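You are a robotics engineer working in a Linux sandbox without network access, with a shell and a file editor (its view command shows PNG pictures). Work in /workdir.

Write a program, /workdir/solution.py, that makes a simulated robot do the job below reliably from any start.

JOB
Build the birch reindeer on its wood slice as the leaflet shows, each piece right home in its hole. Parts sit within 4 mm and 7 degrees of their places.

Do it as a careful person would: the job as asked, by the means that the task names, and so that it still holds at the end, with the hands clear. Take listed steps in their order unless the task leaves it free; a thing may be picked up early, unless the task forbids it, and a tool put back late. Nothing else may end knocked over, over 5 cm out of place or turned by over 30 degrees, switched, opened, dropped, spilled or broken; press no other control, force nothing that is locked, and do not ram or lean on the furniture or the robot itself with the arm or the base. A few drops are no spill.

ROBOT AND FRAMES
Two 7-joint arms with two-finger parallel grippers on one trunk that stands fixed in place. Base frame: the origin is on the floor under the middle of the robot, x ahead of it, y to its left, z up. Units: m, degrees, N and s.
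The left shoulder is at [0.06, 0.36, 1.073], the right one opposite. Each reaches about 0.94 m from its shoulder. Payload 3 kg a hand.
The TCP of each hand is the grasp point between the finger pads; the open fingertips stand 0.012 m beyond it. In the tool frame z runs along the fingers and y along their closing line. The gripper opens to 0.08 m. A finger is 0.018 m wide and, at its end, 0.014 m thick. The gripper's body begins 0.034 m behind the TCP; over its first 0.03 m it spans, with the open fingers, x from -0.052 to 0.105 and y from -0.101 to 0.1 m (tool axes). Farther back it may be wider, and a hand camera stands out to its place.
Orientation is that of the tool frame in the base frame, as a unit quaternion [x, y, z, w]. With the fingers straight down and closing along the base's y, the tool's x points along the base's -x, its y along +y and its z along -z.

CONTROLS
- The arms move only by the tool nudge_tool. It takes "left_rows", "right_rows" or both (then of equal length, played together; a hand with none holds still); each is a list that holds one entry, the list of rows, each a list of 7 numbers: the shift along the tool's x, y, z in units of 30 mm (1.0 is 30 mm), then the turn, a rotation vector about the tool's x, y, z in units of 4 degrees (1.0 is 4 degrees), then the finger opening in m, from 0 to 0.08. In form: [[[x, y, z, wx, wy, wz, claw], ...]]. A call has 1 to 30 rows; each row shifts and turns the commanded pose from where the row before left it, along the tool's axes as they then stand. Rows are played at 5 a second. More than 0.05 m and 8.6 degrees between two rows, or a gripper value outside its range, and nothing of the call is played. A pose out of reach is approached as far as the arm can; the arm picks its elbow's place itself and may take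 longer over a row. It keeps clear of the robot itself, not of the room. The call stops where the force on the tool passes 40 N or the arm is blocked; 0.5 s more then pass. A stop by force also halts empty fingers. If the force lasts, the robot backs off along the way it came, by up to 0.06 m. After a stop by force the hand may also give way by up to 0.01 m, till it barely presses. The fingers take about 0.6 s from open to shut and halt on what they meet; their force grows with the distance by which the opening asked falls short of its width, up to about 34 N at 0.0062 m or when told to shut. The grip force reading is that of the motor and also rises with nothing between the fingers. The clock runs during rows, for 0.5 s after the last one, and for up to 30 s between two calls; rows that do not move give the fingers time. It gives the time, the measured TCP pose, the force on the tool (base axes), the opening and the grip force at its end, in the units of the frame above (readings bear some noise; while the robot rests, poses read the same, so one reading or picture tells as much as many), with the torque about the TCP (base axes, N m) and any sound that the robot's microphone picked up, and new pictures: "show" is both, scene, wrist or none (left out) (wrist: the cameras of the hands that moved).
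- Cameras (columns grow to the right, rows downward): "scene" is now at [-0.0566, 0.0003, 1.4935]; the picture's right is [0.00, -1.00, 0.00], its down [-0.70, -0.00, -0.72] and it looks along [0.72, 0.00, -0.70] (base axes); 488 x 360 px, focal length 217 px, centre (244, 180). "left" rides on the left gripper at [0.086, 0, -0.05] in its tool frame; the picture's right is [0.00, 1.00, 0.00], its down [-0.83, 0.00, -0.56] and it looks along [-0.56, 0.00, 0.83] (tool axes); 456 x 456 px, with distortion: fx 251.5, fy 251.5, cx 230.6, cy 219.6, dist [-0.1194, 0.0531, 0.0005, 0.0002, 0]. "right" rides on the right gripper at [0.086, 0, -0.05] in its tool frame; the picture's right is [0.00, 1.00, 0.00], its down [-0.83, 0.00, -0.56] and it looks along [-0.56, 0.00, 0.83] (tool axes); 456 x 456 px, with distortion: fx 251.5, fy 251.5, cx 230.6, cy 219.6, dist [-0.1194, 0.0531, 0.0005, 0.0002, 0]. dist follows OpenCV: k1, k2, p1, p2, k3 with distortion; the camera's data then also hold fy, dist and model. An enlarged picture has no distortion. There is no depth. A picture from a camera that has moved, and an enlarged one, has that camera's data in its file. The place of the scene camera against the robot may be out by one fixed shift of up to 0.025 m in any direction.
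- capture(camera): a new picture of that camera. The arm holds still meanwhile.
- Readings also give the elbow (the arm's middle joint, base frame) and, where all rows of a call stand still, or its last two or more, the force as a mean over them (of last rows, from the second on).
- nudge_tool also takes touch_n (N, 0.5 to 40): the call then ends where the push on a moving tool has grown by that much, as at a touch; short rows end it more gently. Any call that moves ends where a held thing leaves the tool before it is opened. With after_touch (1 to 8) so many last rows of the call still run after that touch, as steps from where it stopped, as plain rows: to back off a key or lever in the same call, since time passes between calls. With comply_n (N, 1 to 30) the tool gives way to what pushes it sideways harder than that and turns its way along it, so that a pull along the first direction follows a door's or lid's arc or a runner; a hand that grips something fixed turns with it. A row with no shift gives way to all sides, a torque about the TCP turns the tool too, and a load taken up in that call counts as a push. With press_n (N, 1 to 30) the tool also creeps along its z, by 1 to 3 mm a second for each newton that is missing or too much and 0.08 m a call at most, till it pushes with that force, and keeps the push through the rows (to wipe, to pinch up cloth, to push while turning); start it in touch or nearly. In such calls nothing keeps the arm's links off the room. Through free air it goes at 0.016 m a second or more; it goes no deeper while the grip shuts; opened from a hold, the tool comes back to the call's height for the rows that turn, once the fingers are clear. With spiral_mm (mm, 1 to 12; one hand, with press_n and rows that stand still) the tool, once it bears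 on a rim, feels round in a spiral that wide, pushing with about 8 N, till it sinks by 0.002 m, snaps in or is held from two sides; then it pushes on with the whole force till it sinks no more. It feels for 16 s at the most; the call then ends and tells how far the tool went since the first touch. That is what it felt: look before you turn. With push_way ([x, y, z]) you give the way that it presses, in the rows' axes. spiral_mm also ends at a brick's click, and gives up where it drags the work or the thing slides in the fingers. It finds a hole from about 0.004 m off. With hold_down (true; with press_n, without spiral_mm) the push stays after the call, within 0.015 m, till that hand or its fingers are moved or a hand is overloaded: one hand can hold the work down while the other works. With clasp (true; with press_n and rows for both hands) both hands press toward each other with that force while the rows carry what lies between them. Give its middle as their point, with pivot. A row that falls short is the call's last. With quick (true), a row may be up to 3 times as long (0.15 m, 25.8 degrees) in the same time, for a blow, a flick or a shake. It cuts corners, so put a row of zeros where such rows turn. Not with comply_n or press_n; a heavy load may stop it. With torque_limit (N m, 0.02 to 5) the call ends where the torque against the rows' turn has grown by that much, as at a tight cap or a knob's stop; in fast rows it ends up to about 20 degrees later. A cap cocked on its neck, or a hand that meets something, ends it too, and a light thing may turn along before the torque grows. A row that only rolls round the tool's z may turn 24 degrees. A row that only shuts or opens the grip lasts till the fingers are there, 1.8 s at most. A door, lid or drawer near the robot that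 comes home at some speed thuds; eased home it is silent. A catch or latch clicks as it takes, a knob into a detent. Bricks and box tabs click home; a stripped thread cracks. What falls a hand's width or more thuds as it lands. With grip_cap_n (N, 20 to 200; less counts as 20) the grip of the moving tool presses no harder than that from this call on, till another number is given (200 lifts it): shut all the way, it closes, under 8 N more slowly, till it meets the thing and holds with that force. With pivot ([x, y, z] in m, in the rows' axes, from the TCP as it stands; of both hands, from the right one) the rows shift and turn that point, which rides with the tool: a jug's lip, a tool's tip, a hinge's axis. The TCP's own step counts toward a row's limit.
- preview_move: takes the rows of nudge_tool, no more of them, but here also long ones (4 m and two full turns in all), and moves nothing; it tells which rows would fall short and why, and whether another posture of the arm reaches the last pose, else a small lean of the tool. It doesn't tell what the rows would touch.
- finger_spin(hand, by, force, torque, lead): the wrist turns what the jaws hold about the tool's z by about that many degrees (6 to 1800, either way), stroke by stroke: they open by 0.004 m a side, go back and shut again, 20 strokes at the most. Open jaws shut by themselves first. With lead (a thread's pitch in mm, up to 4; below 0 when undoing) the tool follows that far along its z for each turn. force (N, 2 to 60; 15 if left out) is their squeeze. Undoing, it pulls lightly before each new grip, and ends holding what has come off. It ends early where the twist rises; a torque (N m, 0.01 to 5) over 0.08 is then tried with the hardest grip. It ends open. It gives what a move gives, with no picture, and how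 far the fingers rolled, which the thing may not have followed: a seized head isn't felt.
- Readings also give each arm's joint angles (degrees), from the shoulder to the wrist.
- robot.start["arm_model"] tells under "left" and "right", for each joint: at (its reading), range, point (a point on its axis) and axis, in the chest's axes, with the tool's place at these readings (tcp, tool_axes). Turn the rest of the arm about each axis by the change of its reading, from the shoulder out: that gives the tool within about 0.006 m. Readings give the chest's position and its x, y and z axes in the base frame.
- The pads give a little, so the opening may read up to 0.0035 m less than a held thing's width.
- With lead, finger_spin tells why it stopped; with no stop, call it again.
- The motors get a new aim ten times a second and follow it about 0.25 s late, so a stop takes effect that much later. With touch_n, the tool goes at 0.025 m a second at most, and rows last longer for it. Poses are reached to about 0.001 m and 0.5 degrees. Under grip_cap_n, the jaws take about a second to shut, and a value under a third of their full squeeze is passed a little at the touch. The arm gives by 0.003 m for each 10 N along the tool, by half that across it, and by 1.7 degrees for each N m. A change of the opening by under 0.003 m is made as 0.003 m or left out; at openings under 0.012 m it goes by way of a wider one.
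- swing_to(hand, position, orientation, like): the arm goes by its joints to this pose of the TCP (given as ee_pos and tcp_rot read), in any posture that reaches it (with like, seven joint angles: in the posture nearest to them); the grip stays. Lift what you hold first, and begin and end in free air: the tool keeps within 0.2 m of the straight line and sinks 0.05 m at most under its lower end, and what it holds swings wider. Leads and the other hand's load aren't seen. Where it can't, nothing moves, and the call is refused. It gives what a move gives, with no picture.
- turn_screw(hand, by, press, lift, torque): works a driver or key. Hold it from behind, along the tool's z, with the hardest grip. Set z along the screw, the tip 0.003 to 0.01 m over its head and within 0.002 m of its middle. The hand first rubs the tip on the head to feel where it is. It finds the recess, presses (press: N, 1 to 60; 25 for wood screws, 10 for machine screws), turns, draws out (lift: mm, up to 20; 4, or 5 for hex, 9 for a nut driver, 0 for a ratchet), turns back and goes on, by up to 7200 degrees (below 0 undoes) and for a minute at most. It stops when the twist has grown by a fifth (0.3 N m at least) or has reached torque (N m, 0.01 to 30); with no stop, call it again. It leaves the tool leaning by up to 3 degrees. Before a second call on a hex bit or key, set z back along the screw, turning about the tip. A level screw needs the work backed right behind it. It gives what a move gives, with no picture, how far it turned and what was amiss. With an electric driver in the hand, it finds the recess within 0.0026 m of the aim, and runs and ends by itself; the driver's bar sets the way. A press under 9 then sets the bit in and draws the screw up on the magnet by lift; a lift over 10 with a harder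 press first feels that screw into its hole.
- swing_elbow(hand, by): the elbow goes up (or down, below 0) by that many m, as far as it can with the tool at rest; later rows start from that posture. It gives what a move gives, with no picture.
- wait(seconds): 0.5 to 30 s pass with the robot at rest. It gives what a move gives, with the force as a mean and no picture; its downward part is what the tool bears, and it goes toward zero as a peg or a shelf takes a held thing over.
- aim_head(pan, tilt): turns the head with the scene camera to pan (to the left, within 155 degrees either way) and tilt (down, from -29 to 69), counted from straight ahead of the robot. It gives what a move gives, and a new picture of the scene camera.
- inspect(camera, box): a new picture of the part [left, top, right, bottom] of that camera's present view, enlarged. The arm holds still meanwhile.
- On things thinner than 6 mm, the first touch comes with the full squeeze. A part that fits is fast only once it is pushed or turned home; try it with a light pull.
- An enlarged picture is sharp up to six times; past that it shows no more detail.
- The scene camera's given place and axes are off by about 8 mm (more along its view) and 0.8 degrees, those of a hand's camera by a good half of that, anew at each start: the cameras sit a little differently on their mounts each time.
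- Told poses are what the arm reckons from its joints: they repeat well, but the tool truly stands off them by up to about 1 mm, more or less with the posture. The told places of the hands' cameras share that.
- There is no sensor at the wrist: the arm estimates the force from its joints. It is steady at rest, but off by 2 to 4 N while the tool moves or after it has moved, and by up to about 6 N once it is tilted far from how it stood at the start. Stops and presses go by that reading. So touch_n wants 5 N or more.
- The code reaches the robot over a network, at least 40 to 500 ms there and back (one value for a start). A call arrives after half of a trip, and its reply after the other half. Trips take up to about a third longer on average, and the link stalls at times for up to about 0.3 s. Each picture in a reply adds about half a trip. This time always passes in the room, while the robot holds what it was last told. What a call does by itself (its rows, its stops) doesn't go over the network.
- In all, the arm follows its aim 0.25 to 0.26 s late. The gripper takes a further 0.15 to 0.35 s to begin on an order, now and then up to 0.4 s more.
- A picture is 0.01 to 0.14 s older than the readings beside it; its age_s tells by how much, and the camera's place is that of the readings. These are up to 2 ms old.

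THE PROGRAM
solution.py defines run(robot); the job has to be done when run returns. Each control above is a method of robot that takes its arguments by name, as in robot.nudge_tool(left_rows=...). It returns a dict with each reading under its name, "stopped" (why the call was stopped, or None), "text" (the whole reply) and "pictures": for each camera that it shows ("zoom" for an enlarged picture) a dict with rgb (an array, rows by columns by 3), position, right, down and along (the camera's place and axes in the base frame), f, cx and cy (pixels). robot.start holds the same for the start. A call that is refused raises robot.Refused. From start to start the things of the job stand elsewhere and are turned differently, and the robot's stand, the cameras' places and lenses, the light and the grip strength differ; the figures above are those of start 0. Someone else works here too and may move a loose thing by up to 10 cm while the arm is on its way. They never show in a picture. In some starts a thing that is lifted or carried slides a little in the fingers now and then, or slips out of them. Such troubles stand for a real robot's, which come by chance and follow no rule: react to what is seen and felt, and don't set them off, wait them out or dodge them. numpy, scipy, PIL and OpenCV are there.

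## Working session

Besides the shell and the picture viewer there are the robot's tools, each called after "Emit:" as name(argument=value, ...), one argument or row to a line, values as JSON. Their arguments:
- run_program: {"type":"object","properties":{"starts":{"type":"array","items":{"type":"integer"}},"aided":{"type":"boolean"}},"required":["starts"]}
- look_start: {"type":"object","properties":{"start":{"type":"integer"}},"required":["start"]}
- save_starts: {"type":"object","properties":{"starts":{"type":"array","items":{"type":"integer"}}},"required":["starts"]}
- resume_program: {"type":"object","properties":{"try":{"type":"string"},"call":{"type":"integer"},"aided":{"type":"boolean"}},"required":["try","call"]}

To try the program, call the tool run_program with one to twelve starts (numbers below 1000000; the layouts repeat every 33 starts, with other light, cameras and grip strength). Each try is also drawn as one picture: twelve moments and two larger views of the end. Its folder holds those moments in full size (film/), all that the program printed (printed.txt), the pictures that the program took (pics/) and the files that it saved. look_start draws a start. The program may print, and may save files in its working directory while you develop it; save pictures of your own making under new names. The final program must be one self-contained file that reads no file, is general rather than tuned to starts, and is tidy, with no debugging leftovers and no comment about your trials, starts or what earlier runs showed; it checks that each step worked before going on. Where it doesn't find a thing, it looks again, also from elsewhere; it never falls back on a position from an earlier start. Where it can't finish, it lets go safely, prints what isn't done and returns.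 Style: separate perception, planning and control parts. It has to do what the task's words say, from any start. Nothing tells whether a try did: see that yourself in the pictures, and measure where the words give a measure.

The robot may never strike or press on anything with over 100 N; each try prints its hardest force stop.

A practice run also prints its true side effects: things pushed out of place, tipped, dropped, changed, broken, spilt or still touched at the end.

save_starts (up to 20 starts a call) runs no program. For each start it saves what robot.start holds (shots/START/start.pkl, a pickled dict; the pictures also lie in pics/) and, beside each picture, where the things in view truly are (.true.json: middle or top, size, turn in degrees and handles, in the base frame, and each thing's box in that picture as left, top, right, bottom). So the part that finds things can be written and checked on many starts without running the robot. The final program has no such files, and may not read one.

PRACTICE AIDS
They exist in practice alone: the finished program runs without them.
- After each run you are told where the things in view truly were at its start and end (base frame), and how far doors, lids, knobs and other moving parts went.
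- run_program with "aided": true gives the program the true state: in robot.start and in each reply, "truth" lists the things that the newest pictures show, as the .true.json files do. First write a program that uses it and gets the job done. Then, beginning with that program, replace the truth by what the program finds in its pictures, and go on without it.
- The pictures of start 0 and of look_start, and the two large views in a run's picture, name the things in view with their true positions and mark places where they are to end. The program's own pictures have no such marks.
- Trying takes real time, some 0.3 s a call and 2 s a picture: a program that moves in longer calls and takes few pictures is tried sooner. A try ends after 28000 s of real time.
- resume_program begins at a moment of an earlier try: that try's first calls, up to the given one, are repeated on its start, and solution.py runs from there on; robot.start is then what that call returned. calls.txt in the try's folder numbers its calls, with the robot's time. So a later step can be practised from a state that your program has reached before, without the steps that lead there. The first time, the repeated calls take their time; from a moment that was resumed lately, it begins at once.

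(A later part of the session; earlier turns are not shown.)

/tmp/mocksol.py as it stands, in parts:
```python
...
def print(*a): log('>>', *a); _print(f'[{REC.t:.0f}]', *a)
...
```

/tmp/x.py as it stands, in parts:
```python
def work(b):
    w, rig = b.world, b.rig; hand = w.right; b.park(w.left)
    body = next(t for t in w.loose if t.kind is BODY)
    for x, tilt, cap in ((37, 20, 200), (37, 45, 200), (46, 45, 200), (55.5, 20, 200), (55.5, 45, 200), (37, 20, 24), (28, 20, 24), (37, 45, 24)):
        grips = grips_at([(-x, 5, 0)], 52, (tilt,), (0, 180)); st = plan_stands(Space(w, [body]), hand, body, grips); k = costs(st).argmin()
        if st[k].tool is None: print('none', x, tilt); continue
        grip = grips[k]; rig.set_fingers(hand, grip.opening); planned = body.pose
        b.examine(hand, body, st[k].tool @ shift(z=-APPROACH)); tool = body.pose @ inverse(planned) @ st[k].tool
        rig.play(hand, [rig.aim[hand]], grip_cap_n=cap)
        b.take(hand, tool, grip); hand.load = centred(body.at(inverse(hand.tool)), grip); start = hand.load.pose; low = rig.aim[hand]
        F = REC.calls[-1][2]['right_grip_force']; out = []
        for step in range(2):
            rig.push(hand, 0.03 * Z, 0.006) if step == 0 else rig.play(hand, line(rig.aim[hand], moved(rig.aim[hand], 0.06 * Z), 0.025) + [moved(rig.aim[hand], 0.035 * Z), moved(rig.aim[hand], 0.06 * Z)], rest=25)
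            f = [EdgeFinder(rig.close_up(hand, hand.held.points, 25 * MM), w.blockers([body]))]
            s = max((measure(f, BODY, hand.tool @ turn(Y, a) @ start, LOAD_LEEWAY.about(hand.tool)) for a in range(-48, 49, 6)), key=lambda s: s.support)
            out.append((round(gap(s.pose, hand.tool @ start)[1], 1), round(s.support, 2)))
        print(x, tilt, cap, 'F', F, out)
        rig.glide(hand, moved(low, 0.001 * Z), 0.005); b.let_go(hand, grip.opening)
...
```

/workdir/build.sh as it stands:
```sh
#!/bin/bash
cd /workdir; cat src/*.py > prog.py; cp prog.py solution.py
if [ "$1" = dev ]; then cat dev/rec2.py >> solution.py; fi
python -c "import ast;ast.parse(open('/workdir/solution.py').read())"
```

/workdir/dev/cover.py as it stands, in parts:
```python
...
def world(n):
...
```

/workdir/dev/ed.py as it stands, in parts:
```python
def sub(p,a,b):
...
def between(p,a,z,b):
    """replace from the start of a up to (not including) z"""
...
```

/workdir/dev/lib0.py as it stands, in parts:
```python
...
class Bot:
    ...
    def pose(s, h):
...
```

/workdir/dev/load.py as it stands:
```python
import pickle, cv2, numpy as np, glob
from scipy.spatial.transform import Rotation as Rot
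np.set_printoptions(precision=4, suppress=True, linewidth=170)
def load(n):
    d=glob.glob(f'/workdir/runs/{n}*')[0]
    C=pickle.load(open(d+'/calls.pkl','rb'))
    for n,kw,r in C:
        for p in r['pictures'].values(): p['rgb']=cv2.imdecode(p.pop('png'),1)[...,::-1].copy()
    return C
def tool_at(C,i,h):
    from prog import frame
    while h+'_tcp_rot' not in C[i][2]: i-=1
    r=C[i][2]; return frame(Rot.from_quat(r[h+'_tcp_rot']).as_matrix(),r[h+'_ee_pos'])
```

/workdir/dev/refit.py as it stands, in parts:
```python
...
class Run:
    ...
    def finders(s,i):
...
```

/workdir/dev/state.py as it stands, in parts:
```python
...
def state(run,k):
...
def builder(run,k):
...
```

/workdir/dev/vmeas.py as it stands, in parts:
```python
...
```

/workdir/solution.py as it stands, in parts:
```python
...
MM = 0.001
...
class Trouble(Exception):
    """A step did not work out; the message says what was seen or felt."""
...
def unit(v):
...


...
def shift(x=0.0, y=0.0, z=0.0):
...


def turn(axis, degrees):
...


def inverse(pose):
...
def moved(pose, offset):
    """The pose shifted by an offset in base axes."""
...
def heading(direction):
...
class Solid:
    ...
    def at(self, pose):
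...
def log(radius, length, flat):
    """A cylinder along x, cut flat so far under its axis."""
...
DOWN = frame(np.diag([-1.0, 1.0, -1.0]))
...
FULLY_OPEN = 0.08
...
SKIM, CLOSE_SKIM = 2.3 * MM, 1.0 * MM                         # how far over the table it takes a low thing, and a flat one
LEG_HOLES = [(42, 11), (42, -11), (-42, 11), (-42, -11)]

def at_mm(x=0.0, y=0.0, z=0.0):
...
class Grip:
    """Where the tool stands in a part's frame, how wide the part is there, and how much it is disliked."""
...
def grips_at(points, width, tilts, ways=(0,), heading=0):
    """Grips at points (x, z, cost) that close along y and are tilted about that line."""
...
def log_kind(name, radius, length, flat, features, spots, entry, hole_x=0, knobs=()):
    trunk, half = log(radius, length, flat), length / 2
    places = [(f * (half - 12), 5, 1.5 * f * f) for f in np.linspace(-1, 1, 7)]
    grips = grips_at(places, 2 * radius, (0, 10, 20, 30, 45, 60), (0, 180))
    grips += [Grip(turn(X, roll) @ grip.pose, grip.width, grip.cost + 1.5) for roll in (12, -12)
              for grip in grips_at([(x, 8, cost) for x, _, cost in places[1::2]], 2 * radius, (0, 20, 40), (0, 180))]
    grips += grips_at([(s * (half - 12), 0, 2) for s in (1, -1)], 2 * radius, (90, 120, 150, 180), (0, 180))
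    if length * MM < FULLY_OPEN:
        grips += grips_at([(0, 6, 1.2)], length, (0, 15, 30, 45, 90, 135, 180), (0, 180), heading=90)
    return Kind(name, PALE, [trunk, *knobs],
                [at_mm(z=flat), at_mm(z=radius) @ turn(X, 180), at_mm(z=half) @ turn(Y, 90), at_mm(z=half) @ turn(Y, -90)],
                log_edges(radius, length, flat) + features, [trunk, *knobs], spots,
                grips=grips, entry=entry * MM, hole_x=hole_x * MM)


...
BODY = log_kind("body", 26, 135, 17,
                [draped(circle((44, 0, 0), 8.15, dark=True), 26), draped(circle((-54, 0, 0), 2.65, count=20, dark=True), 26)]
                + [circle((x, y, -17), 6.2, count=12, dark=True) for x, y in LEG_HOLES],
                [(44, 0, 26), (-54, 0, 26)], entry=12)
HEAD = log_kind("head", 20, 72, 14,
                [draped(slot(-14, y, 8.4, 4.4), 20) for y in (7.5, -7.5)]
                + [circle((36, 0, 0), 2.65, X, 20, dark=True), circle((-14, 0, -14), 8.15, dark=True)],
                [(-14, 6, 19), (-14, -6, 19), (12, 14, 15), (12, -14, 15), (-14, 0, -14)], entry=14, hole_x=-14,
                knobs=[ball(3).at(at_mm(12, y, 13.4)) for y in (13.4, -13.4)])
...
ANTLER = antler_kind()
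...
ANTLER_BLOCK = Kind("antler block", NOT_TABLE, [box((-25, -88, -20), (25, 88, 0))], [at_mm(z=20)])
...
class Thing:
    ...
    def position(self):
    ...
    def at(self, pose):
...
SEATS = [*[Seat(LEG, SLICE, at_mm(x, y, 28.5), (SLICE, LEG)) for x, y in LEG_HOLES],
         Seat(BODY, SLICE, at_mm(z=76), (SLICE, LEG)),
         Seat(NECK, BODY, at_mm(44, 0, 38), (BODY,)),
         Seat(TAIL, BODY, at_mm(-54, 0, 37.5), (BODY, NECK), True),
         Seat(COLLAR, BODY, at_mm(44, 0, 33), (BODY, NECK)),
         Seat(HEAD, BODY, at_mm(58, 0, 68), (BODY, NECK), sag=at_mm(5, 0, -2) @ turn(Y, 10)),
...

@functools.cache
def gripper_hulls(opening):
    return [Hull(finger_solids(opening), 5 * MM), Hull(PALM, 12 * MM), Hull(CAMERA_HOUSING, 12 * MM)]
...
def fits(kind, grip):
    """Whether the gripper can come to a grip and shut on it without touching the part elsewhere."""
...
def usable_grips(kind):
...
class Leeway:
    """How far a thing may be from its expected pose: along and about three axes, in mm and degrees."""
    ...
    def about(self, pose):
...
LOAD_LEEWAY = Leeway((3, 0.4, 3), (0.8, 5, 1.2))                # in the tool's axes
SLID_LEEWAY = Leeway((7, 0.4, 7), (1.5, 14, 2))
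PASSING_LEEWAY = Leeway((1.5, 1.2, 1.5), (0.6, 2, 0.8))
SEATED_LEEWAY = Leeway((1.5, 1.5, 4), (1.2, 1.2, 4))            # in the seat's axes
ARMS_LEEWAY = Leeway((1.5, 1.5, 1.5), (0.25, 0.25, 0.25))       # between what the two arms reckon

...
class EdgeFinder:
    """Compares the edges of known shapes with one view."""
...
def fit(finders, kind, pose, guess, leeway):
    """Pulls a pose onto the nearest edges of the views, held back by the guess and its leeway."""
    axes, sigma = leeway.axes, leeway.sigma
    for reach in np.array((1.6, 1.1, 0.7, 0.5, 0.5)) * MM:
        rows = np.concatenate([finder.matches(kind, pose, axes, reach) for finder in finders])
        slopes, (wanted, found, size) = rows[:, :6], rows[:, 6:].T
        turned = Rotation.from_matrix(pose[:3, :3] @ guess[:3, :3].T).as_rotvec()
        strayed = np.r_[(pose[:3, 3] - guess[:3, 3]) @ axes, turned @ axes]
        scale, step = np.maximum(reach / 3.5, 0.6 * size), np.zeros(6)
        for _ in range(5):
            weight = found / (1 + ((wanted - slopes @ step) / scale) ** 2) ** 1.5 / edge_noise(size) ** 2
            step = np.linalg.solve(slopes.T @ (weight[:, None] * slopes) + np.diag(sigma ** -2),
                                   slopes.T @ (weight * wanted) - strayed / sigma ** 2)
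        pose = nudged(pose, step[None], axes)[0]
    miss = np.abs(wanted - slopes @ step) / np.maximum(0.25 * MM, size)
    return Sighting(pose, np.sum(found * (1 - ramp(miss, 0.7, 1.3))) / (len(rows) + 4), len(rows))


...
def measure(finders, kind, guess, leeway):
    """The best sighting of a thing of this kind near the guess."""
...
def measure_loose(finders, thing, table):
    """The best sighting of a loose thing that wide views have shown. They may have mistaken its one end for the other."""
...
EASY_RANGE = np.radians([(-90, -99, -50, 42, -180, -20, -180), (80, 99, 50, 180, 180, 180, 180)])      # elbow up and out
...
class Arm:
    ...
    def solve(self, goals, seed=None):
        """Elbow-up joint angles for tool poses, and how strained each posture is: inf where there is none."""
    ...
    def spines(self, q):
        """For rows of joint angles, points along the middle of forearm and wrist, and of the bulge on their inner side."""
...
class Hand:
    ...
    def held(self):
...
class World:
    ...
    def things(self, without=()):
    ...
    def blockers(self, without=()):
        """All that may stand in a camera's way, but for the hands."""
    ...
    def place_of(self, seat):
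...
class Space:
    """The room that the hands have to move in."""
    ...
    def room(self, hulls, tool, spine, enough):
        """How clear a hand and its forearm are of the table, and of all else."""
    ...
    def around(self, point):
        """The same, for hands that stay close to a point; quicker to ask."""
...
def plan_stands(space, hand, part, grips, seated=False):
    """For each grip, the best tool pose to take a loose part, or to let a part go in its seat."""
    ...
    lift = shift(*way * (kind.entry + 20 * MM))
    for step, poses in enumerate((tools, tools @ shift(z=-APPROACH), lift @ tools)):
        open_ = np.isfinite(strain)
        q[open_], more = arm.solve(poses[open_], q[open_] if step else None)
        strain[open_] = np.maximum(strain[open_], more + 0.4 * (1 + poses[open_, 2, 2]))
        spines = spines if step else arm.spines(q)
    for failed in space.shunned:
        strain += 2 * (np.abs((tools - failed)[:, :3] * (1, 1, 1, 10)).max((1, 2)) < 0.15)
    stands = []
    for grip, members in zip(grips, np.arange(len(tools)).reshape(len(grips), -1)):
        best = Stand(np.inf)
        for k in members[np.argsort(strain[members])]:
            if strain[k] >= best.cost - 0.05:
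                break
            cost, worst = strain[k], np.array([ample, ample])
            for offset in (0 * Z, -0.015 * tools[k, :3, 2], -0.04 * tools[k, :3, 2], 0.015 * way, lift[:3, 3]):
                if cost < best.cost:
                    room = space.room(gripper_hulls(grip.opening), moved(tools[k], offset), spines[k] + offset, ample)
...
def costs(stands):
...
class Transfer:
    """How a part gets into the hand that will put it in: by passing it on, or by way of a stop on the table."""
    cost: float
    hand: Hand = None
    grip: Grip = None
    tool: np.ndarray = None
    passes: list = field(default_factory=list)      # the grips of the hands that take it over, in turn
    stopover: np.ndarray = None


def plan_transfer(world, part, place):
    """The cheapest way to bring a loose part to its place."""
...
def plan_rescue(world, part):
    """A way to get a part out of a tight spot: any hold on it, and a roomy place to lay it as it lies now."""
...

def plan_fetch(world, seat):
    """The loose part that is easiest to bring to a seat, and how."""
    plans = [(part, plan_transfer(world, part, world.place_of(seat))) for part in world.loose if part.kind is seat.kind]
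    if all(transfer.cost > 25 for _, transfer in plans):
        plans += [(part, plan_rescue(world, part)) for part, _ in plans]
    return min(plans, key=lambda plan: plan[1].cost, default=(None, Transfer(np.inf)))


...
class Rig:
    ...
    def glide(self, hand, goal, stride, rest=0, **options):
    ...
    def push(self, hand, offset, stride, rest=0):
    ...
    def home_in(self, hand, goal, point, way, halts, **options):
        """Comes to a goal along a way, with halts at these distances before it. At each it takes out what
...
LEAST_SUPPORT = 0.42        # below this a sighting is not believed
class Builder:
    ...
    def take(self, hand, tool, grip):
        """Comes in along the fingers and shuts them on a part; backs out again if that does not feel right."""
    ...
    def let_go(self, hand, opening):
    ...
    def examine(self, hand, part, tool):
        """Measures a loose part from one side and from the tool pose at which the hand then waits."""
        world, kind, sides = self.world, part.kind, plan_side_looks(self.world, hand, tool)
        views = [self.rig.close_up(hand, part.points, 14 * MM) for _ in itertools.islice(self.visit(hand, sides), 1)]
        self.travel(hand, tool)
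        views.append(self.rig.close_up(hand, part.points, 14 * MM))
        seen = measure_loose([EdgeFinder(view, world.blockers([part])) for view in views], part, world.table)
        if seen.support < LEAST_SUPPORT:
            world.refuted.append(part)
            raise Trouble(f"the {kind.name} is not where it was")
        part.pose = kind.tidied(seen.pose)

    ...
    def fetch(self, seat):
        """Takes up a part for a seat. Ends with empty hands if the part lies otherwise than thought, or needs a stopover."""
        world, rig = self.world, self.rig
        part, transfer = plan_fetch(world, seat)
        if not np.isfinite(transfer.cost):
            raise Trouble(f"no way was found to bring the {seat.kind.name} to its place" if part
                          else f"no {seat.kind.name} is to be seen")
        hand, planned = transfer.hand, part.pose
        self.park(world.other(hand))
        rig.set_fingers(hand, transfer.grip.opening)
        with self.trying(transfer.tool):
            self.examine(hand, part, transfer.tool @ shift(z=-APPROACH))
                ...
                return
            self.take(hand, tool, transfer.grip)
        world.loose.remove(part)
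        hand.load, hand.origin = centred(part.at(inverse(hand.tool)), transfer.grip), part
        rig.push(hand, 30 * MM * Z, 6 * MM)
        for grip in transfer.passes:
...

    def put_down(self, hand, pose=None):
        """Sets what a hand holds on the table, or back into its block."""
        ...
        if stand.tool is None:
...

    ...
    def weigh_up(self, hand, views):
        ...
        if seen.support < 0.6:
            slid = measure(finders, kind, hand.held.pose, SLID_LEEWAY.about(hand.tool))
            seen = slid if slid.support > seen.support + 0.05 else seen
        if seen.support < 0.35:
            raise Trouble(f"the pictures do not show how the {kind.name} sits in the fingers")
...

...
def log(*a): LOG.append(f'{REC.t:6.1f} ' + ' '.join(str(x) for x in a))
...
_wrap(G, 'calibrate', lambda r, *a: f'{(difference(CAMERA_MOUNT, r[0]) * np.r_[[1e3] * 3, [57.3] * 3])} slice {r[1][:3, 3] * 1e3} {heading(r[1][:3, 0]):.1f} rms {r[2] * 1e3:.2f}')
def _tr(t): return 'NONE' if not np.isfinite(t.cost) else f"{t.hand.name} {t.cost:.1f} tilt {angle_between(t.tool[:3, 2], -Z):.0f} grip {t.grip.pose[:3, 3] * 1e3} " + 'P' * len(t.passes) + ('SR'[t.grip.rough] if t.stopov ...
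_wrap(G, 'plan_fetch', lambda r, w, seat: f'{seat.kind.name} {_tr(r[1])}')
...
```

Emit:
resume_program(
  try="025_start94",
  call=301,
)

```text
start 94: the program ran to its end; ended at 557 s after 37 calls; force stops 0; side effects: none; picture: runs/026_start94/film.png
truly, at the start (base frame, m): small birch slice middle [0.782, 0.066, 0.752], turned 88.0 degrees; thin birch leg middle [0.795, 0.348, 0.788], turned -92.0 degrees; thin birch leg middle [0.855, 0.346, 0.788], turned -92.0 degrees; thin birch leg middle [0.793, 0.293, 0.788], turned -92.0 degrees; thin birch leg middle [0.853, 0.291, 0.788], turned -92.0 degrees; reindeer body middle [0.661, -0.256, 0.761], turned -86.0 degrees; thick birch neck middle [0.748, 0.208, 0.77], turned -179.0 degrees; red collar ring middle [0.685, 0.225, 0.747], turned 43.0 degrees; reindeer head middle [0.645, 0.01, 0.757], turned -51.0 degrees; brown antler middle [0.875, -0.308, 0.781], turned 1.0 degrees; brown antler middle [0.874, -0.263, 0.781], turned 1.0 degrees; red nose middle [0.676, -0.131, 0.758], turned 22.0 degrees; white pompom tail middle [0.795, -0.274, 0.76], turned -116.0 degrees; boxwood pick middle [0.668, 0.41, 0.773], turned -90.0 degrees; boxwood pick middle [0.746, 0.41, 0.773], turned -90.0 degrees; leg block middle [0.823, 0.292, 0.75], turned -92.0 degrees
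truly, at the end (base frame, m): small birch slice middle [0.782, 0.066, 0.752], turned 88.0 degrees; thin birch leg middle [0.773, 0.108, 0.792], turned -107.0 degrees; thin birch leg middle [0.792, 0.024, 0.793], turned -110.0 degrees; thin birch leg middle [0.77, 0.025, 0.792], turned -110.0 degrees; thin birch leg middle [0.795, 0.108, 0.792], turned -109.0 degrees; reindeer body middle [0.728, -0.242, 0.761], turned -84.0 degrees; thick birch neck middle [0.748, 0.208, 0.77], turned -179.0 degrees; red collar ring middle [0.685, 0.225, 0.747], turned 43.0 degrees; reindeer head middle [0.645, 0.01, 0.757], turned -51.0 degrees; brown antler middle [0.875, -0.308, 0.781], turned 1.0 degrees; brown antler middle [0.874, -0.263, 0.781], turned 1.0 degrees; red nose middle [0.676, -0.131, 0.758], turned 22.0 degrees; white pompom tail middle [0.795, -0.274, 0.76], turned -116.0 degrees; boxwood pick middle [0.668, 0.41, 0.773], turned -90.0 degrees; brass candle cup middle [0.647, 0.485, 0.756], turned -90.0 degrees; brass candle cup middle [0.647, 0.555, 0.756], turned -90.0 degrees
[524] 37 20 200 F 20.9 [(np.float64(0.2), np.float64(0.91)), (np.float64(0.4), np.float64(0.92))]
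[557] Not done: body, neck, tail, collar, head, antler, antler, nose
[557]  *a, **k)
                                  ~^^^^^^^^^
  File "solution.py", line 1852, in take
    self.rig.home_in(hand, tool, tool[:3, 3], tool[:3, 2], (8 * MM, 3 * MM), touch_n=12)
    ~~~~~~~~~~~~~~~~^^^^^^^^^^^^^^^^^^^^^^^^^^^^^^^^^^^^^^^^^^^^^^^^^^^^^^^^^^^^^^^^^^^^
  File "solution.py", line 2273, in g
    t0 = time.process_time(); r = f(*a, **k); m = fmt(r, *a, **k)
                                  ~^^^^^^^^^
  File "solution.py", line 1728, in home_in
    self.glide(hand, moved(target, bias), 5 * MM, **options)
    ~~~~~~~~~~^^^^^^^^^^^^^^^^^^^^^^^^^^^^^^^^^^^^^^^^^^^^^^
  File "solution.py", line 2273, in g
    t0 = time.process_time(); r = f(*a, **k); m = fmt(r, *a, **k)
                                  ~^^^^^^^^^
  File "solution.py", line 1717, in glide
    self.play(hand, line(self.aim[hand], goal, stride, 4.0), rest, **options)
    ~~~~~~~~~^^^^^^^^^^^^^^^^^^^^^^^^^^^^^^^^^^^^^^^^^^^^^^^^^^^^^^^^^^^^^^^^
  File "solution.py", line 1703, in play
    self.order(hand, path[-1], self.robot.nudge_tool, **{f"{hand.name}_rows": [rows]}, **options)
    ~~~~~~~~~~^^^^^^^^^^^^^^^^^^^^^^^^^^^^^^^^^^^^^^^^^^^^^^^^^^^^^^^^^^^^^^^^^^^^^^^^^^^^^^^^^^^
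  File "solution.py", line 1691, in order
    raise Trouble(f"the {hand.name} hand was stopped: {reply['stopped']}")
<run_path>.Trouble: the right hand was stopped: stopped in row 9 (right hand): the force on the tool changed by as much as was asked; the commanded pose now lies on the row's line, as far along as the tool got

real 44s cpu 7s calls 38 pics 6
```

```bash
cd /workdir; cut -c1-150 runs/026_start94/log.txt | head -n 22; python - <<'E'
import pickle,numpy as np
for run in ('026_start94','025_start95','025_start90'):
    C=pickle.load(open(f'runs/{run}/calls.pkl','rb'))
    print(run,[ (round(r[h+'_grip_force'],0)) for n,kw,r in C for h in('left','right') if n=='nudge_tool' and kw.get(h+'_rows') and kw[h+'_rows'][0][-1][6]==0][::14])
C=pickle.load(open('runs/026_start94/calls.pkl','rb'))
for n,kw,r in C[-9:]: print(n,len(kw.get('right_rows',[[]])[0]),r['right_ee_pos'],r['right_ft_force'],r['right_width'],r['right_grip_force'])
E
```

```text
 503.3 measure #0 body STANDING x2 sup 0.94 n329 d [-0.1  0.1  1.2] [-0.1  0.2  1.3] 
 503.3 measure #1 body STANDING x2 sup 0.68 n337 d [-0.1  0.   1.1] [-0.  -0.1  1.4] 
 510.9 home_in miss [-0.33 -0.16  0.4 ] 0.28 
 512.7 take width 50.8 
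 514.4 measure #2 body LOAD x1 sup 0.29 n66 d [ 1.6 -0.1 -2.3] [ 0.3 10.8 -0.5] 
 514.4 measure #3 body LOAD x1 sup 0.25 n62 d [ 0.6 -0.2 -0.6] [ 0.4  9.6 -0.7] 
 514.4 measure #4 body LOAD x1 sup 0.26 n62 d [ 1.3 -0.2  0.2] [ 0.3  5.8 -0.4] 
 514.4 measure #5 body LOAD x1 sup 0.36 n82 d [-6.4  0.  -6.8] [0.1 7.5 0.1] 
 514.4 measure #6 body LOAD x1 sup 0.43 n87 d [-4.2 -0.  -0.5] [-0.3 11.1 -0.2] 
 514.4 measure #7 body LOAD x1 sup 0.42 n88 d [-5.5 -0.1 -1.8] [0.  5.2 0.3] 
 514.4 measure #8 body LOAD x1 sup 0.91 n96 d [-2.3 -0.2  7. ] [-0.1 12.   0.2] 
 514.4 measure #9 body LOAD x1 sup 0.91 n96 d [-0.9 -0.2  3.4] [-0.1  6.1  0.2] 
 514.4 measure #10 body LOAD x1 sup 0.91 n96 d [ 0.  -0.2 -0.3] [-0.1  0.1  0.2] 
 514.4 measure #11 body LOAD x1 sup 0.91 n96 d [ 0.6 -0.2 -4.2] [-0.1 -5.9  0.2] 
 514.4 measure #12 body LOAD x1 sup 0.91 n96 d [ 0.8 -0.1 -8. ] [ -0.1 -11.9   0.2] 
 514.4 measure #13 body LOAD x1 sup 0.33 n105 d [-3.5  0.  -2.2] [ 0.1 -4.9  0.4] 
 514.4 measure #14 body LOAD x1 sup 0.35 n105 d [-4.5  0.  -5.4] [  0.2 -10.5   0.5] 
 514.4 measure #15 body LOAD x1 sup 0.33 n108 d [-3.4  0.2  2.3] [0.3 0.5 0.8] 
 514.4 measure #16 body LOAD x1 sup 0.31 n103 d [-4.   0.  -1.5] [ 0.1 -4.7  0.4] 
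 514.4 measure #17 body LOAD x1 sup 0.33 n47 d [ 1.6  0.1 -0.5] [0.1 0.4 0.3] 
 514.4 measure #18 body LOAD x1 sup 0.28 n44 d [-0.3 -0.1 -0.1] [-0.3  0.1 -0.2] 
 523.5 measure #19 body LOAD x1 sup 0.22 n65 d [-0.2 -0.1 -2. ] [ 0.3 12.7 -0.8] 
026_start94 [21.0]
025_start95 [36.0, 36.0, 35.0, 36.0, 36.0, 36.0, 36.0, 36.0, 36.0, 36.0, 36.0, 36.0]
025_start90 [31.0, 31.0, 31.0, 31.0, 31.0, 31.0, 31.0, 31.0, 31.0, 31.0, 30.0, 30.0]
nudge_tool 1 [0.7254, -0.2315, 0.8056] [-0.4, 1.8, 0.9] 0.0638 0.0
nudge_tool 1 [0.7254, -0.2315, 0.8056] [-0.4, 2.1, 0.9] 0.0638 0.1
nudge_tool 11 [0.7282, -0.2506, 0.7869] [-1.5, 0.5, 3.2] 0.0638 0.0
nudge_tool 4 [0.7249, -0.23, 0.8032] [-0.6, 1.8, -0.4] 0.0638 0.0
nudge_tool 2 [0.7244, -0.2279, 0.8623] [-0.2, 1.7, -1.1] 0.0638 0.1
swing_to 0 [0.6401, -0.4042, 0.982] [0.3, 1.3, -0.3] 0.0638 0.1
swing_to 0 [0.4994, -0.505, 1.0593] [0.4, 0.7, 0.9] 0.0638 0.0
nudge_tool 4 [0.5001, -0.5043, 1.0596] [0.2, 0.7, 1.4] 0.0638 0.1
nudge_tool 1 [0.5001, -0.5043, 1.0596] [0.3, 0.5, 1.4] 0.0798 0.0
```

```bash
cd /workdir; tail -n 8 runs/026_start94/log.txt | grep -v "^ *File" | cut -c1-150 | head -n 1; grep -E "STANDING|FALLEN|!!" runs/026_start94/log.txt | cut -c1-150; python - <<'E'
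import pickle,numpy as np
C=pickle.load(open('runs/026_start94/calls.pkl','rb'))
for i,(n,kw,r) in list(enumerate(C))[18:33]: print(i,n,len(kw.get('right_rows',[[]])[0]),r['right_ee_pos'],r['right_ft_force'],r['right_width'],r['right_joint angles'])
print(C[31][2]['text'][:900])
E
python dev/vmeas.py 026_start94 400 $(grep STANDING runs/026_start94/log.txt | sed -n 3p | grep -o '#[0-9]*' | tr -d '#')
```

```text
    self.play(hand, line(self.aim[hand], goal, stride, 4.0), rest, **options)
 503.3 measure #0 body STANDING x2 sup 0.94 n329 d [-0.1  0.1  1.2] [-0.1  0.2  1.3] 
 503.3 measure #1 body STANDING x2 sup 0.68 n337 d [-0.1  0.   1.1] [-0.  -0.1  1.4] 
 542.6 measure #36 body STANDING x2 sup 0.93 n236 d [-0.1  0.2  0.8] [ 0.   0.2 -0.3] 
 542.6 measure #37 body STANDING x2 sup 0.69 n242 d [-0.1  0.1  0.7] [ 0.1 -0.1 -0.3] 
 547.7    !! 31 ["stopped in row 9 (right hand): the force on the tool changed by as much as was asked; the commanded pose now lies on the row's line,
18 nudge_tool 18 [0.7305, -0.2733, 0.7654] [1.0, -0.1, -1.1] 0.0508 [13.4, 48.9, -3.0, 92.1, -26.2, 44.0, -65.9]
19 nudge_tool 1 [0.7304, -0.2734, 0.7646] [0.8, 0.0, 0.0] 0.0638 [13.4, 49.0, -3.0, 92.1, -26.2, 43.9, -65.8]
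20 nudge_tool 11 [0.728, -0.2528, 0.8212] [0.9, 0.8, -0.7] 0.0638 [14.5, 42.8, -1.8, 93.6, -25.3, 49.0, -66.3]
21 nudge_tool 2 [0.7276, -0.2531, 0.8642] [1.1, 0.3, -0.5] 0.0638 [14.2, 38.2, -1.2, 94.4, -24.6, 52.6, -67.8]
22 swing_to 0 [0.6709, -0.2382, 0.864] [0.6, 2.3, -0.7] 0.0638 [25.5, 36.7, -4.1, 100.4, -45.7, 65.8, -47.0]
23 nudge_tool 4 [0.6708, -0.2379, 0.8355] [-0.5, 2.6, -0.5] 0.0638 [25.5, 39.9, -4.3, 99.5, -46.2, 64.1, -45.5]Traceback (most recent call last):
  File "<stdin>", line 3, in <module>
KeyError: 'right_ee_pos'
```

View /tmp/w.png

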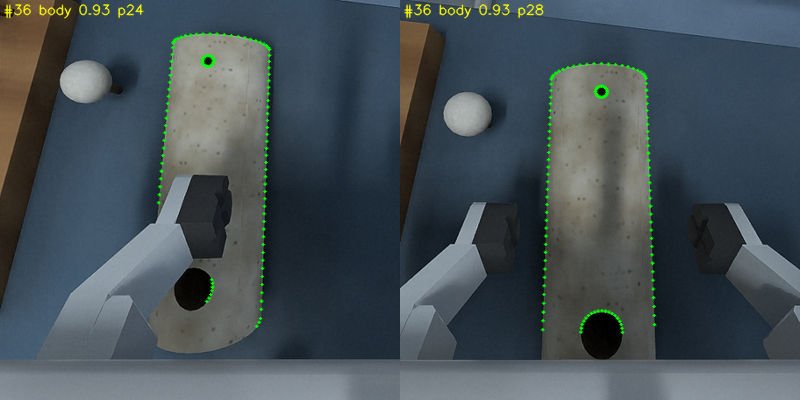

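```bash
cd /workdir; sed -i 's/for x, tilt, cap in .*/for x, tilt, cap in ((42, 20, 200), (46, 20, 200), (50, 20, 200), (55.5, 20, 200), (37, 45, 200), (46, 45, 200)):/; s/grips = grips_at(\[(-x, 5, 0)\], 52, (tilt,), (0, 180));/grips = [g for g in grips_at([(-x, 5, 0), (x, 5, 0)], 52, (tilt,), (0, 180)) if fits(BODY, g)];/' /tmp/x.py; sed -i 's/out.append((round(gap(s.pose, hand.tool @ start)\[1\], 1), round(s.support, 2)))/out.append(f"{gap(s.pose, hand.tool @ start)[1]:.1f} {s.support:.2f}")/' /tmp/x.py;  python dev/state.py 025_start94 10 /tmp/x.py
```

```text
resume at call 301 fetch body
```

Emit:
resume_program(
  try="025_start94",
  call=301,
)

```text
start 94: the program ran to its end; ended at 658 s after 83 calls; force stops 0; side effects: none; picture: runs/027_start94/film.png
truly, at the start (base frame, m): small birch slice middle [0.782, 0.066, 0.752], turned 88.0 degrees; thin birch leg middle [0.795, 0.348, 0.788], turned -92.0 degrees; thin birch leg middle [0.855, 0.346, 0.788], turned -92.0 degrees; thin birch leg middle [0.793, 0.293, 0.788], turned -92.0 degrees; thin birch leg middle [0.853, 0.291, 0.788], turned -92.0 degrees; reindeer body middle [0.661, -0.256, 0.761], turned -86.0 degrees; thick birch neck middle [0.748, 0.208, 0.77], turned -179.0 degrees; red collar ring middle [0.685, 0.225, 0.747], turned 43.0 degrees; reindeer head middle [0.645, 0.01, 0.757], turned -51.0 degrees; brown antler middle [0.875, -0.308, 0.781], turned 1.0 degrees; brown antler middle [0.874, -0.263, 0.781], turned 1.0 degrees; red nose middle [0.676, -0.131, 0.758], turned 22.0 degrees; white pompom tail middle [0.795, -0.274, 0.76], turned -116.0 degrees; boxwood pick middle [0.668, 0.41, 0.773], turned -90.0 degrees; boxwood pick middle [0.746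, 0.41, 0.773], turned -90.0 degrees; leg block middle [0.823, 0.292, 0.75], turned -92.0 degrees
truly, at the end (base frame, m): small birch slice middle [0.782, 0.066, 0.752], turned 88.0 degrees; thin birch leg middle [0.773, 0.108, 0.792], turned -107.0 degrees; thin birch leg middle [0.792, 0.024, 0.793], turned -110.0 degrees; thin birch leg middle [0.77, 0.025, 0.792], turned -110.0 degrees; thin birch leg middle [0.795, 0.108, 0.792], turned -109.0 degrees; reindeer body middle [0.725, -0.238, 0.761], turned -84.0 degrees; thick birch neck middle [0.748, 0.208, 0.77], turned -179.0 degrees; red collar ring middle [0.685, 0.225, 0.747], turned 43.0 degrees; reindeer head middle [0.645, 0.01, 0.757], turned -51.0 degrees; brown antler middle [0.875, -0.308, 0.781], turned 1.0 degrees; brown antler middle [0.874, -0.263, 0.781], turned 1.0 degrees; red nose middle [0.676, -0.131, 0.758], turned 22.0 degrees; white pompom tail middle [0.795, -0.274, 0.76], turned -116.0 degrees; boxwood pick middle [0.668, 0.41, 0.773], turned -90.0 degrees; brass candle cup middle [0.647, 0.485, 0.756], turned -90.0 degrees; brass candle cup middle [0.647, 0.555, 0.756], turned -90.0 degrees
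[525] 42 20 200 F 20.9 ['0.1 0.92', '10.0 0.92']
[565] 46 20 200 F 21.2 ['0.3 0.96', '0.4 0.95']
[603] 50 20 200 F 20.6 ['0.3 0.96', '1.3 0.96']
[640] 55.5 20 200 F 21.2 ['13.7 0.97', '46.9 0.97']
[658] Not done: body, neck, tail, collar, head, antler, antler, nose
[658] Traceback (most recent call last):
  File "solution.py", line 2341, in run
    try: _run(REC)
         ~~~~^^^^^
  File "solution.py", line 2242, in run
    builder.work()
    ~~~~~~~~~~~~^^
  File "solution.py", line 2353, in work
    grips = [g for g in grips_at([(-x, 5, 0), (x, 5, 0)], 52, (tilt,), (0, 180)) if fits(BODY, g)]; st = plan_stands(Space(w, [body]), hand, body, grips); k = costs(st).argmin()
                                                                                                         ~~~~~~~~~~~^^^^^^^^^^^^^^^^^^^^^^^^^^^^^^^^^^^^^
  File "solution.py", line 1389, in plan_stands
    for grip, members in zip(grips, np.arange(len(tools)).reshape(len(grips), -1)):
                                    ~~~~~~~~~~~~~~~~~~~~~~~~~~~~~^^^^^^^^^^^^^^^^
ValueError: cannot reshape array of size 0 into shape (0,newaxis)

real 111s cpu 21s calls 84 pics 16
```

```bash
cd /workdir; python - <<'E'
import sys; sys.path.insert(0,'dev')
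from ed import *
between('mod','''    trunk, half = log(radius, length, flat), length / 2
''','''    if length * MM < FULLY_OPEN''','''    trunk, half = log(radius, length, flat), length / 2
    farthest = min(half - 12, LONGEST_LEVER)
    places = [(f * farthest, 5, 1.5 * f * f) for f in np.linspace(-1, 1, 7)]
    grips = grips_at(places, 2 * radius, (0, 10, 20, 30, 45, 60), (0, 180))
    grips += [Grip(turn(X, roll) @ grip.pose, grip.width, grip.cost + 1.5) for roll in (12, -12)
              for grip in grips_at([(x, 8, cost) for x, _, cost in places], 2 * radius, (0, 15, 35), (0, 180))]
    grips += grips_at([(s * farthest, 0, 2) for s in (1, -1)], 2 * radius, (90, 120, 150, 180), (0, 180))
''')
sub('mod','''LEG_HOLES =''','''LONGEST_LEVER = 42                                            # held farther from its middle, a log droops in the fingers
LEG_HOLES =''')
E
./build.sh dev; cat > /tmp/t.py <<'E'
import sys; sys.path.insert(0,'dev'); sys.path.insert(0,'.')
import state, numpy as np, time
import solution as S
from solution import *
from builtins import print
b=state.builder('025_start82',8); w=b.world
print(len(usable_grips(BODY)),len(usable_grips(HEAD)))
body=[t for t in w.loose if t.kind is BODY][0]; blk=[t for t in w.loose if t.kind in(ANTLER_BLOCK,ANTLER)]; P=[t.pose.copy() for t in blk]
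for d in ((0,0),(0,40),(0,-40),(-40,0),(-28,28),(-28,-28),(0,500)):
    for t,p in zip(blk,P): t.pose=moved(p,np.r_[d,0]*MM)
    t0=time.time(); tr=plan_transfer(w,body,w.place_of(SEATS[4])); print(d,S._tr(tr),round(time.time()-t0,1))
E
OMP_NUM_THREADS=1 python /tmp/t.py
```

```text
178 294
(0, 0) NONE 7.5
(0, 40) NONE 6.8
(0, -40) NONE 6.8
(-40, 0) NONE 7.4
(-28, 28) NONE 7.2
(-28, -28) NONE 7.1
(0, 500) NONE 6.8
```

```bash
cd /workdir; cat > /tmp/t.py <<'E'
import sys; sys.path.insert(0,'dev'); sys.path.insert(0,'.')
import state, numpy as np, time
import solution as S
from solution import *
from builtins import print
b=state.builder('025_start82',8); w=b.world
body=[t for t in w.loose if t.kind is BODY][0]; blk=[t for t in w.loose if t.kind in(ANTLER_BLOCK,ANTLER)]; P=[t.pose.copy() for t in blk]
for t,p in zip(blk,P): t.pose=moved(p,(0,0.04,0))
sp=Space(w,[body]).around(body.position)
for lim in (42,33):
  S.EASY_RANGE[0,3]=np.radians(lim)
  for x,(z,roll) in itertools.product((14,28,42),((8,12),(10,14),(10,16),(11,18),(12,20))):
    out=[]
    for tilt,way in itertools.product((0,15),(0,180)):
        g=turn(X,roll*1)@at_mm(x,0,z)@turn(Y,tilt)@turn(Z,way)@DOWN; T=body.pose@g
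        if T[0,2]<0: g=turn(X,-roll)@at_mm(x,0,z)@turn(Y,tilt)@turn(Z,way)@DOWN; T=body.pose@g
        q,st=w.right.arm.solve([T]); r=sp.room(gripper_hulls(0.064),T,w.right.arm.spines(q)[0],0.02)
        out.append(f'{st[0]:.1f}/{np.degrees(q[0,3]):.0f} {r[0]*1e3:.1f} {r[1]*1e3:.0f}')
    print(lim,x,z,roll,T[:3,3],' | '.join(out))
E
OMP_NUM_THREADS=1 python /tmp/t.py; python - <<'E'
import pickle,cv2,numpy as np
C=pickle.load(open('/workdir/runs/025_start82/calls.pkl','rb'))
P=[r['pictures']['zoom']['png'] for n,kw,r in C if n=='inspect']
cv2.imwrite('/tmp/w.png',np.hstack([cv2.imdecode(P[i],1) for i in (6,8)]))
E
```

```text
42 14 8 12 [ 0.86 -0.09  0.76] inf/42 3.1 -23 | inf/42 3.1 -27 | inf/42 1.9 -7 | inf/42 1.9 -10
42 14 10 14 [ 0.85 -0.09  0.77] inf/42 3.5 -5 | inf/42 3.5 -5 | inf/42 2.3 -1 | inf/42 2.3 -1
42 14 10 16 [ 0.85 -0.09  0.77] 1.9/47 2.0 -6 | 1.3/47 2.0 -6 | 1.5/46 0.8 1 | 1.4/47 0.8 1
42 14 11 18 [ 0.85 -0.09  0.77] 1.4/52 1.5 -6 | 0.8/52 1.5 -6 | 1.0/51 0.2 5 | 0.9/51 0.2 5
42 14 12 20 [ 0.85 -0.09  0.77] 1.0/55 0.9 -6 | 0.5/56 0.9 -6 | 0.7/54 -0.3 10 | 0.6/55 -0.3 6
42 28 8 12 [ 0.86 -0.11  0.76] inf/42 3.1 -11 | inf/42 3.1 -15 | inf/42 1.9 -6 | inf/42 1.9 -6
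42 28 10 14 [ 0.86 -0.11  0.77] 2.5/42 3.5 3 | 1.9/43 3.5 3 | inf/42 2.3 -3 | inf/42 2.3 -3
42 28 10 16 [ 0.86 -0.11  0.77] 1.8/48 2.0 5 | 1.2/48 2.0 5 | 1.5/46 0.8 0 | 1.4/47 0.8 0
42 28 11 18 [ 0.86 -0.11  0.77] 1.3/52 1.5 8 | 0.8/53 1.5 8 | 1.0/51 0.2 5 | 0.9/51 0.2 5
42 28 12 20 [ 0.86 -0.11  0.77] 0.9/56 0.9 8 | 0.5/56 0.9 6 | 0.7/54 -0.3 7 | 0.6/55 -0.3 7
42 42 8 12 [ 0.86 -0.12  0.76] inf/42 3.1 -3 | inf/42 3.1 -3 | inf/42 1.9 -7 | inf/42 1.9 -7
42 42 10 14 [ 0.86 -0.12  0.77] 2.3/43 3.5 1 | 1.8/43 3.5 1 | inf/42 2.3 -3 | inf/42 2.3 -3
42 42 10 16 [ 0.86 -0.12  0.77] 1.6/49 2.0 2 | 1.2/49 2.0 2 | 1.5/46 0.8 0 | 1.4/47 0.8 0
42 42 11 18 [ 0.86 -0.12  0.77] 1.1/53 1.5 5 | 0.7/53 1.5 5 | 1.0/51 0.2 3 | 0.9/52 0.2 3
42 42 12 20 [ 0.86 -0.12  0.77] 0.8/56 0.9 9 | 0.5/57 0.9 7 | 0.7/54 -0.3 4 | 0.6/55 -0.3 4
33 14 8 12 [ 0.86 -0.09  0.76] inf/33 3.1 -5 | inf/33 3.1 -5 | inf/33 1.9 -3 | inf/33 1.9 -3
33 14 10 14 [ 0.85 -0.09  0.77] 2.6/41 3.5 -5 | 2.0/41 3.5 -5 | 2.1/41 2.3 -1 | 2.0/41 2.3 -1
33 14 10 16 [ 0.85 -0.09  0.77] 1.9/47 2.0 -6 | 1.3/47 2.0 -6 | 1.5/46 0.8 1 | 1.4/47 0.8 1
33 14 11 18 [ 0.85 -0.09  0.77] 1.4/52 1.5 -6 | 0.8/52 1.5 -6 | 1.0/51 0.2 5 | 0.9/51 0.2 5
33 14 12 20 [ 0.85 -0.09  0.77] 1.0/55 0.9 -6 | 0.5/56 0.9 -6 | 0.7/54 -0.3 10 | 0.6/55 -0.3 6
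33 28 8 12 [ 0.86 -0.11  0.76] inf/33 3.1 -2 | inf/33 3.1 -2 | inf/33 1.9 -6 | inf/33 1.9 -6
33 28 10 14 [ 0.86 -0.11  0.77] 2.5/42 3.5 3 | 1.9/43 3.5 3 | 2.0/41 2.3 -3 | 2.0/41 2.3 -3
33 28 10 16 [ 0.86 -0.11  0.77] 1.8/48 2.0 5 | 1.2/48 2.0 5 | 1.5/46 0.8 0 | 1.4/47 0.8 0
33 28 11 18 [ 0.86 -0.11  0.77] 1.3/52 1.5 8 | 0.8/53 1.5 8 | 1.0/51 0.2 5 | 0.9/51 0.2 5
33 28 12 20 [ 0.86 -0.11  0.77] 0.9/56 0.9 8 | 0.5/56 0.9 6 | 0.7/54 -0.3 7 | 0.6/55 -0.3 7
33 42 8 12 [ 0.86 -0.12  0.76] inf/33 3.1 -3 | inf/33 3.1 -3 | inf/33 1.9 -7 | inf/33 1.9 -7
33 42 10 14 [ 0.86 -0.12  0.77] 2.3/43 3.5 1 | 1.8/43 3.5 1 | 2.0/41 2.3 -3 | 2.0/41 2.3 -3
33 42 10 16 [ 0.86 -0.12  0.77] 1.6/49 2.0 2 | 1.2/49 2.0 2 | 1.5/46 0.8 0 | 1.4/47 0.8 0
33 42 11 18 [ 0.86 -0.12  0.77] 1.1/53 1.5 5 | 0.7/53 1.5 5 | 1.0/51 0.2 3 | 0.9/52 0.2 3
33 42 12 20 [ 0.86 -0.12  0.77] 0.8/56 0.9 9 | 0.5/57 0.9 7 | 0.7/54 -0.3 4 | 0.6/55 -0.3 4
```

View /tmp/w.png

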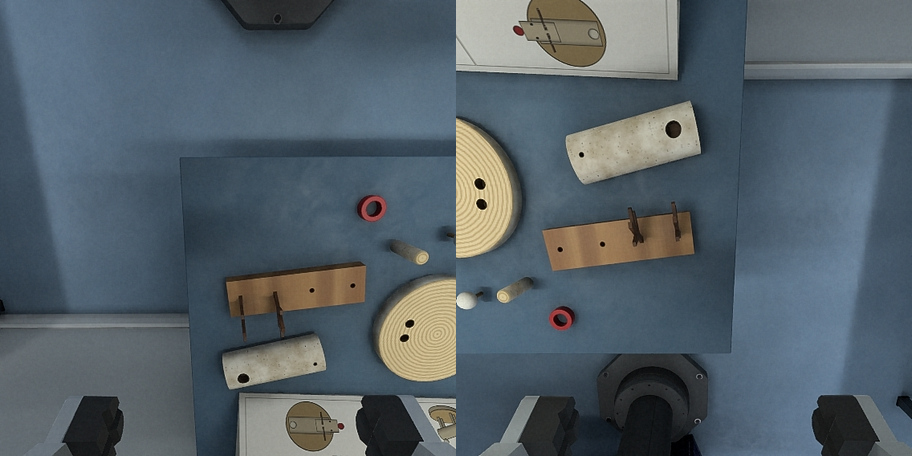

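```bash
cd /workdir; python - <<'E'
import sys; sys.path.insert(0,'dev')
from ed import *
sub('mod','''@functools.cache
def passing_costs(kind):''','''def pushing_grips(part, way):
    """Ways to set nearly shut fingers just behind a part, so as to push it in a level direction."""
    rear, grips = part.position + ((part.points - part.position) @ way).min() * way, []
    for aside, back, spin in itertools.product((0, 20, -20, 35, -35), (0, 25), range(0, 360, 90)):
        tool = (shift(*rear) @ turn(Z, heading(way)) @ at_mm(-(26 if spin % 180 else 10.5), 0, 12) @ shift(-PUSH_GAP)
                @ turn(X, aside) @ turn(Y, -back) @ turn(Z, spin) @ DOWN)
        grips.append(Grip(inverse(part.pose) @ tool, 0.0, rough=True))
    return [grip for grip in grips if fits(part.kind, grip)]


@functools.cache
def passing_costs(kind):''')
sub('mod','''LONGEST_LEVER =''','''PUSH_GAP = 5 * MM                                             # how far behind a thing the fingers come down to push it
LONGEST_LEVER =''')
sub('pla','''    stopover: np.ndarray = None

''','''    stopover: np.ndarray = None
    push: np.ndarray = None                         # if set, the part is not taken up but pushed by this offset

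''')
sub('pla','''def plan_fetch(world, seat):''','''def plan_push(world, part):
    """A way to push a log that no hand can take, along the table to where one can."""
    space, grips, best = Space(world, [part]), usable_grips(part.kind), Transfer(np.inf)
    others = np.concatenate([t.points for t in world.things()])[:, :2]
    for way in (sign * unit(axis * (1, 1, 0)) for axis in part.pose[:3, :3].T if abs(axis[2]) < 0.3 for sign in (1, -1)):
        pushers = pushing_grips(part, way)
        starts = {hand: plan_stands(space, hand, part, pushers) for hand in world.hands}
        for distance in np.arange(20, 81, 12) * MM:
            there = part.at(shift(*distance * way))
            on_table = (there.position[:2] > others.min(0) + 0.04).all() and (there.position[:2] < others.max(0) - 0.04).all()
            if not on_table or space.tree.query(there.points)[0].min() < 5 * MM:
                break
            totals = {hand: costs(starts[hand]) + costs(plan_stands(space, hand, there, pushers)) for hand in world.hands}
            hand = min(totals, key=lambda h: totals[h].min())
            k, cost = totals[hand].argmin(), 15 + totals[hand].min()
            if cost < best.cost:
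                cost += min((costs(plan_stands(space, h, there, grips)) + [g.cost for g in grips]).min() for h in world.hands)
            if cost < best.cost:
                best = Transfer(cost, hand, pushers[k], starts[hand][k].tool, push=distance * way)
    return best


def plan_fetch(world, seat):''')
sub('pla','''        plans += [(part, plan_rescue(world, part)) for part, _ in plans]
''','''        plans += [(part, (plan_push if seat.kind is BODY else plan_rescue)(world, part)) for part, _ in plans]
    if all(transfer.cost > 25 for _, transfer in plans) and seat.kind is HEAD:
        plans += [(part, plan_push(world, part)) for part, _ in plans[:1]]
''')
sub('pla','''    stands = []
    for grip, members in zip(grips, np.arange(len(tools)).reshape(len(grips), -1)):''','''    stands = []
    for grip, members in zip(grips, np.arange(len(tools)).reshape(-1, len(kind.symmetries))):''')
sub('job','''                return
            self.take(hand, tool, transfer.grip)
''','''                return
            if transfer.push is not None:
                self.push_along(hand, part, tool, transfer.push)
                return
            self.take(hand, tool, transfer.grip)
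''')
sub('job','''    def put_down(self, hand, pose=None):''','''    def push_along(self, hand, part, tool, offset):
        """Sets the fingers behind a part and slides it over the table."""
        try:
            self.rig.home_in(hand, tool, tool[:3, 3], tool[:3, 2], (8 * MM,), touch_n=12)
            self.rig.glide(hand, moved(self.rig.aim[hand], offset + PUSH_GAP * unit(offset)), 4 * MM, touch_n=15)
            part.pose = moved(part.pose, offset)
        finally:
            self.rig.push(hand, -PUSH_GAP * unit(offset), 4 * MM)
            self.let_go(hand, self.rig.claw[hand])

    def put_down(self, hand, pose=None):''')
sub('job','''Ends with empty hands if the part lies otherwise than thought, or needs a stopover."""''','''Ends with empty hands if it lies otherwise than thought, or has to be moved first."""''')
sub('job','''        for _ in range(5):
            if not self.holder:''','''        for _ in range(6):
            if not self.holder:''')
sub('job','''        seen = measure_loose([EdgeFinder(view, world.blockers([part])) for view in views], part, world.table)
        if seen.support < LEAST_SUPPORT:
            world.refuted.append(part)
            raise Trouble(f"the {kind.name} is not where it was")
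''','''        finders = [EdgeFinder(view, world.blockers([part])) for view in views]
        seen = measure_loose(finders, part, world.table)
        if seen.support < LEAST_SUPPORT:
            world.refuted.append(part)
        latest = fit(finders[-1:], kind, seen.pose, seen.pose, STILL_LEEWAY)
        if seen.support < LEAST_SUPPORT or (latest.samples > 15 and latest.support < 0.35):
            raise Trouble(f"the {kind.name} is not where it was")
''')
sub('edg','''ARMS_LEEWAY =''','''STILL_LEEWAY = Leeway((0.4, 0.4, 0.4), (0.2, 0.2, 0.2))         # of what has not moved
ARMS_LEEWAY =''')
sub('job','''            slid = measure(finders, kind, hand.held.pose, SLID_LEEWAY.about(hand.tool))
            seen = slid if slid.support > seen.support + 0.05 else seen
''','''            swung = (hand.tool @ turn(Y, angle) @ hand.load.pose for angle in (0, 15, -15, 30, -30, 45, -45))
            slid = max((measure(finders, kind, pose, SLID_LEEWAY.about(hand.tool)) for pose in swung), key=lambda s: s.support)
            seen = slid if slid.support > seen.support + 0.05 else seen
''')
sub('edg','SLID_LEEWAY = Leeway((7, 0.4, 7), (1.5, 14, 2))','SLID_LEEWAY = Leeway((6, 0.4, 6), (1.2, 7, 1.5))')
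sub('rec',"""('SR'[t.grip.rough] if t.stopover is not None else '')""","""('SR'[t.grip.rough] if t.stopover is not None else '') + ('' if t.push is None else f' push {t.push * 1e3}')""")
E
./build.sh dev; cat > /tmp/t.py <<'E'
import sys; sys.path.insert(0,'dev'); sys.path.insert(0,'.')
import state, numpy as np, time
import solution as S
from solution import *
from builtins import print
b=state.builder('025_start82',8); w=b.world
body=[t for t in w.loose if t.kind is BODY][0]
t0=time.time(); _,tr=plan_fetch(w,SEATS[4]); print(S._tr(tr),round(time.time()-t0,1))
P=body.pose
for d in (0.02,0.032,0.04,0.044,0.048):
    body.pose=moved(P,-d*P[:3,0]); print(d,Space(w,[body]).tree.query(body.points)[0].min().round(4),S._tr(plan_transfer(w,body,w.place_of(SEATS[4]))))
E
OMP_NUM_THREADS=1 python /tmp/t.py
```

```text
NONE 8.8
0.02 0.0322 NONE
0.032 0.0351 NONE
0.04 0.0366 NONE
0.044 0.0326 NONE
0.048 0.0286 NONE
```

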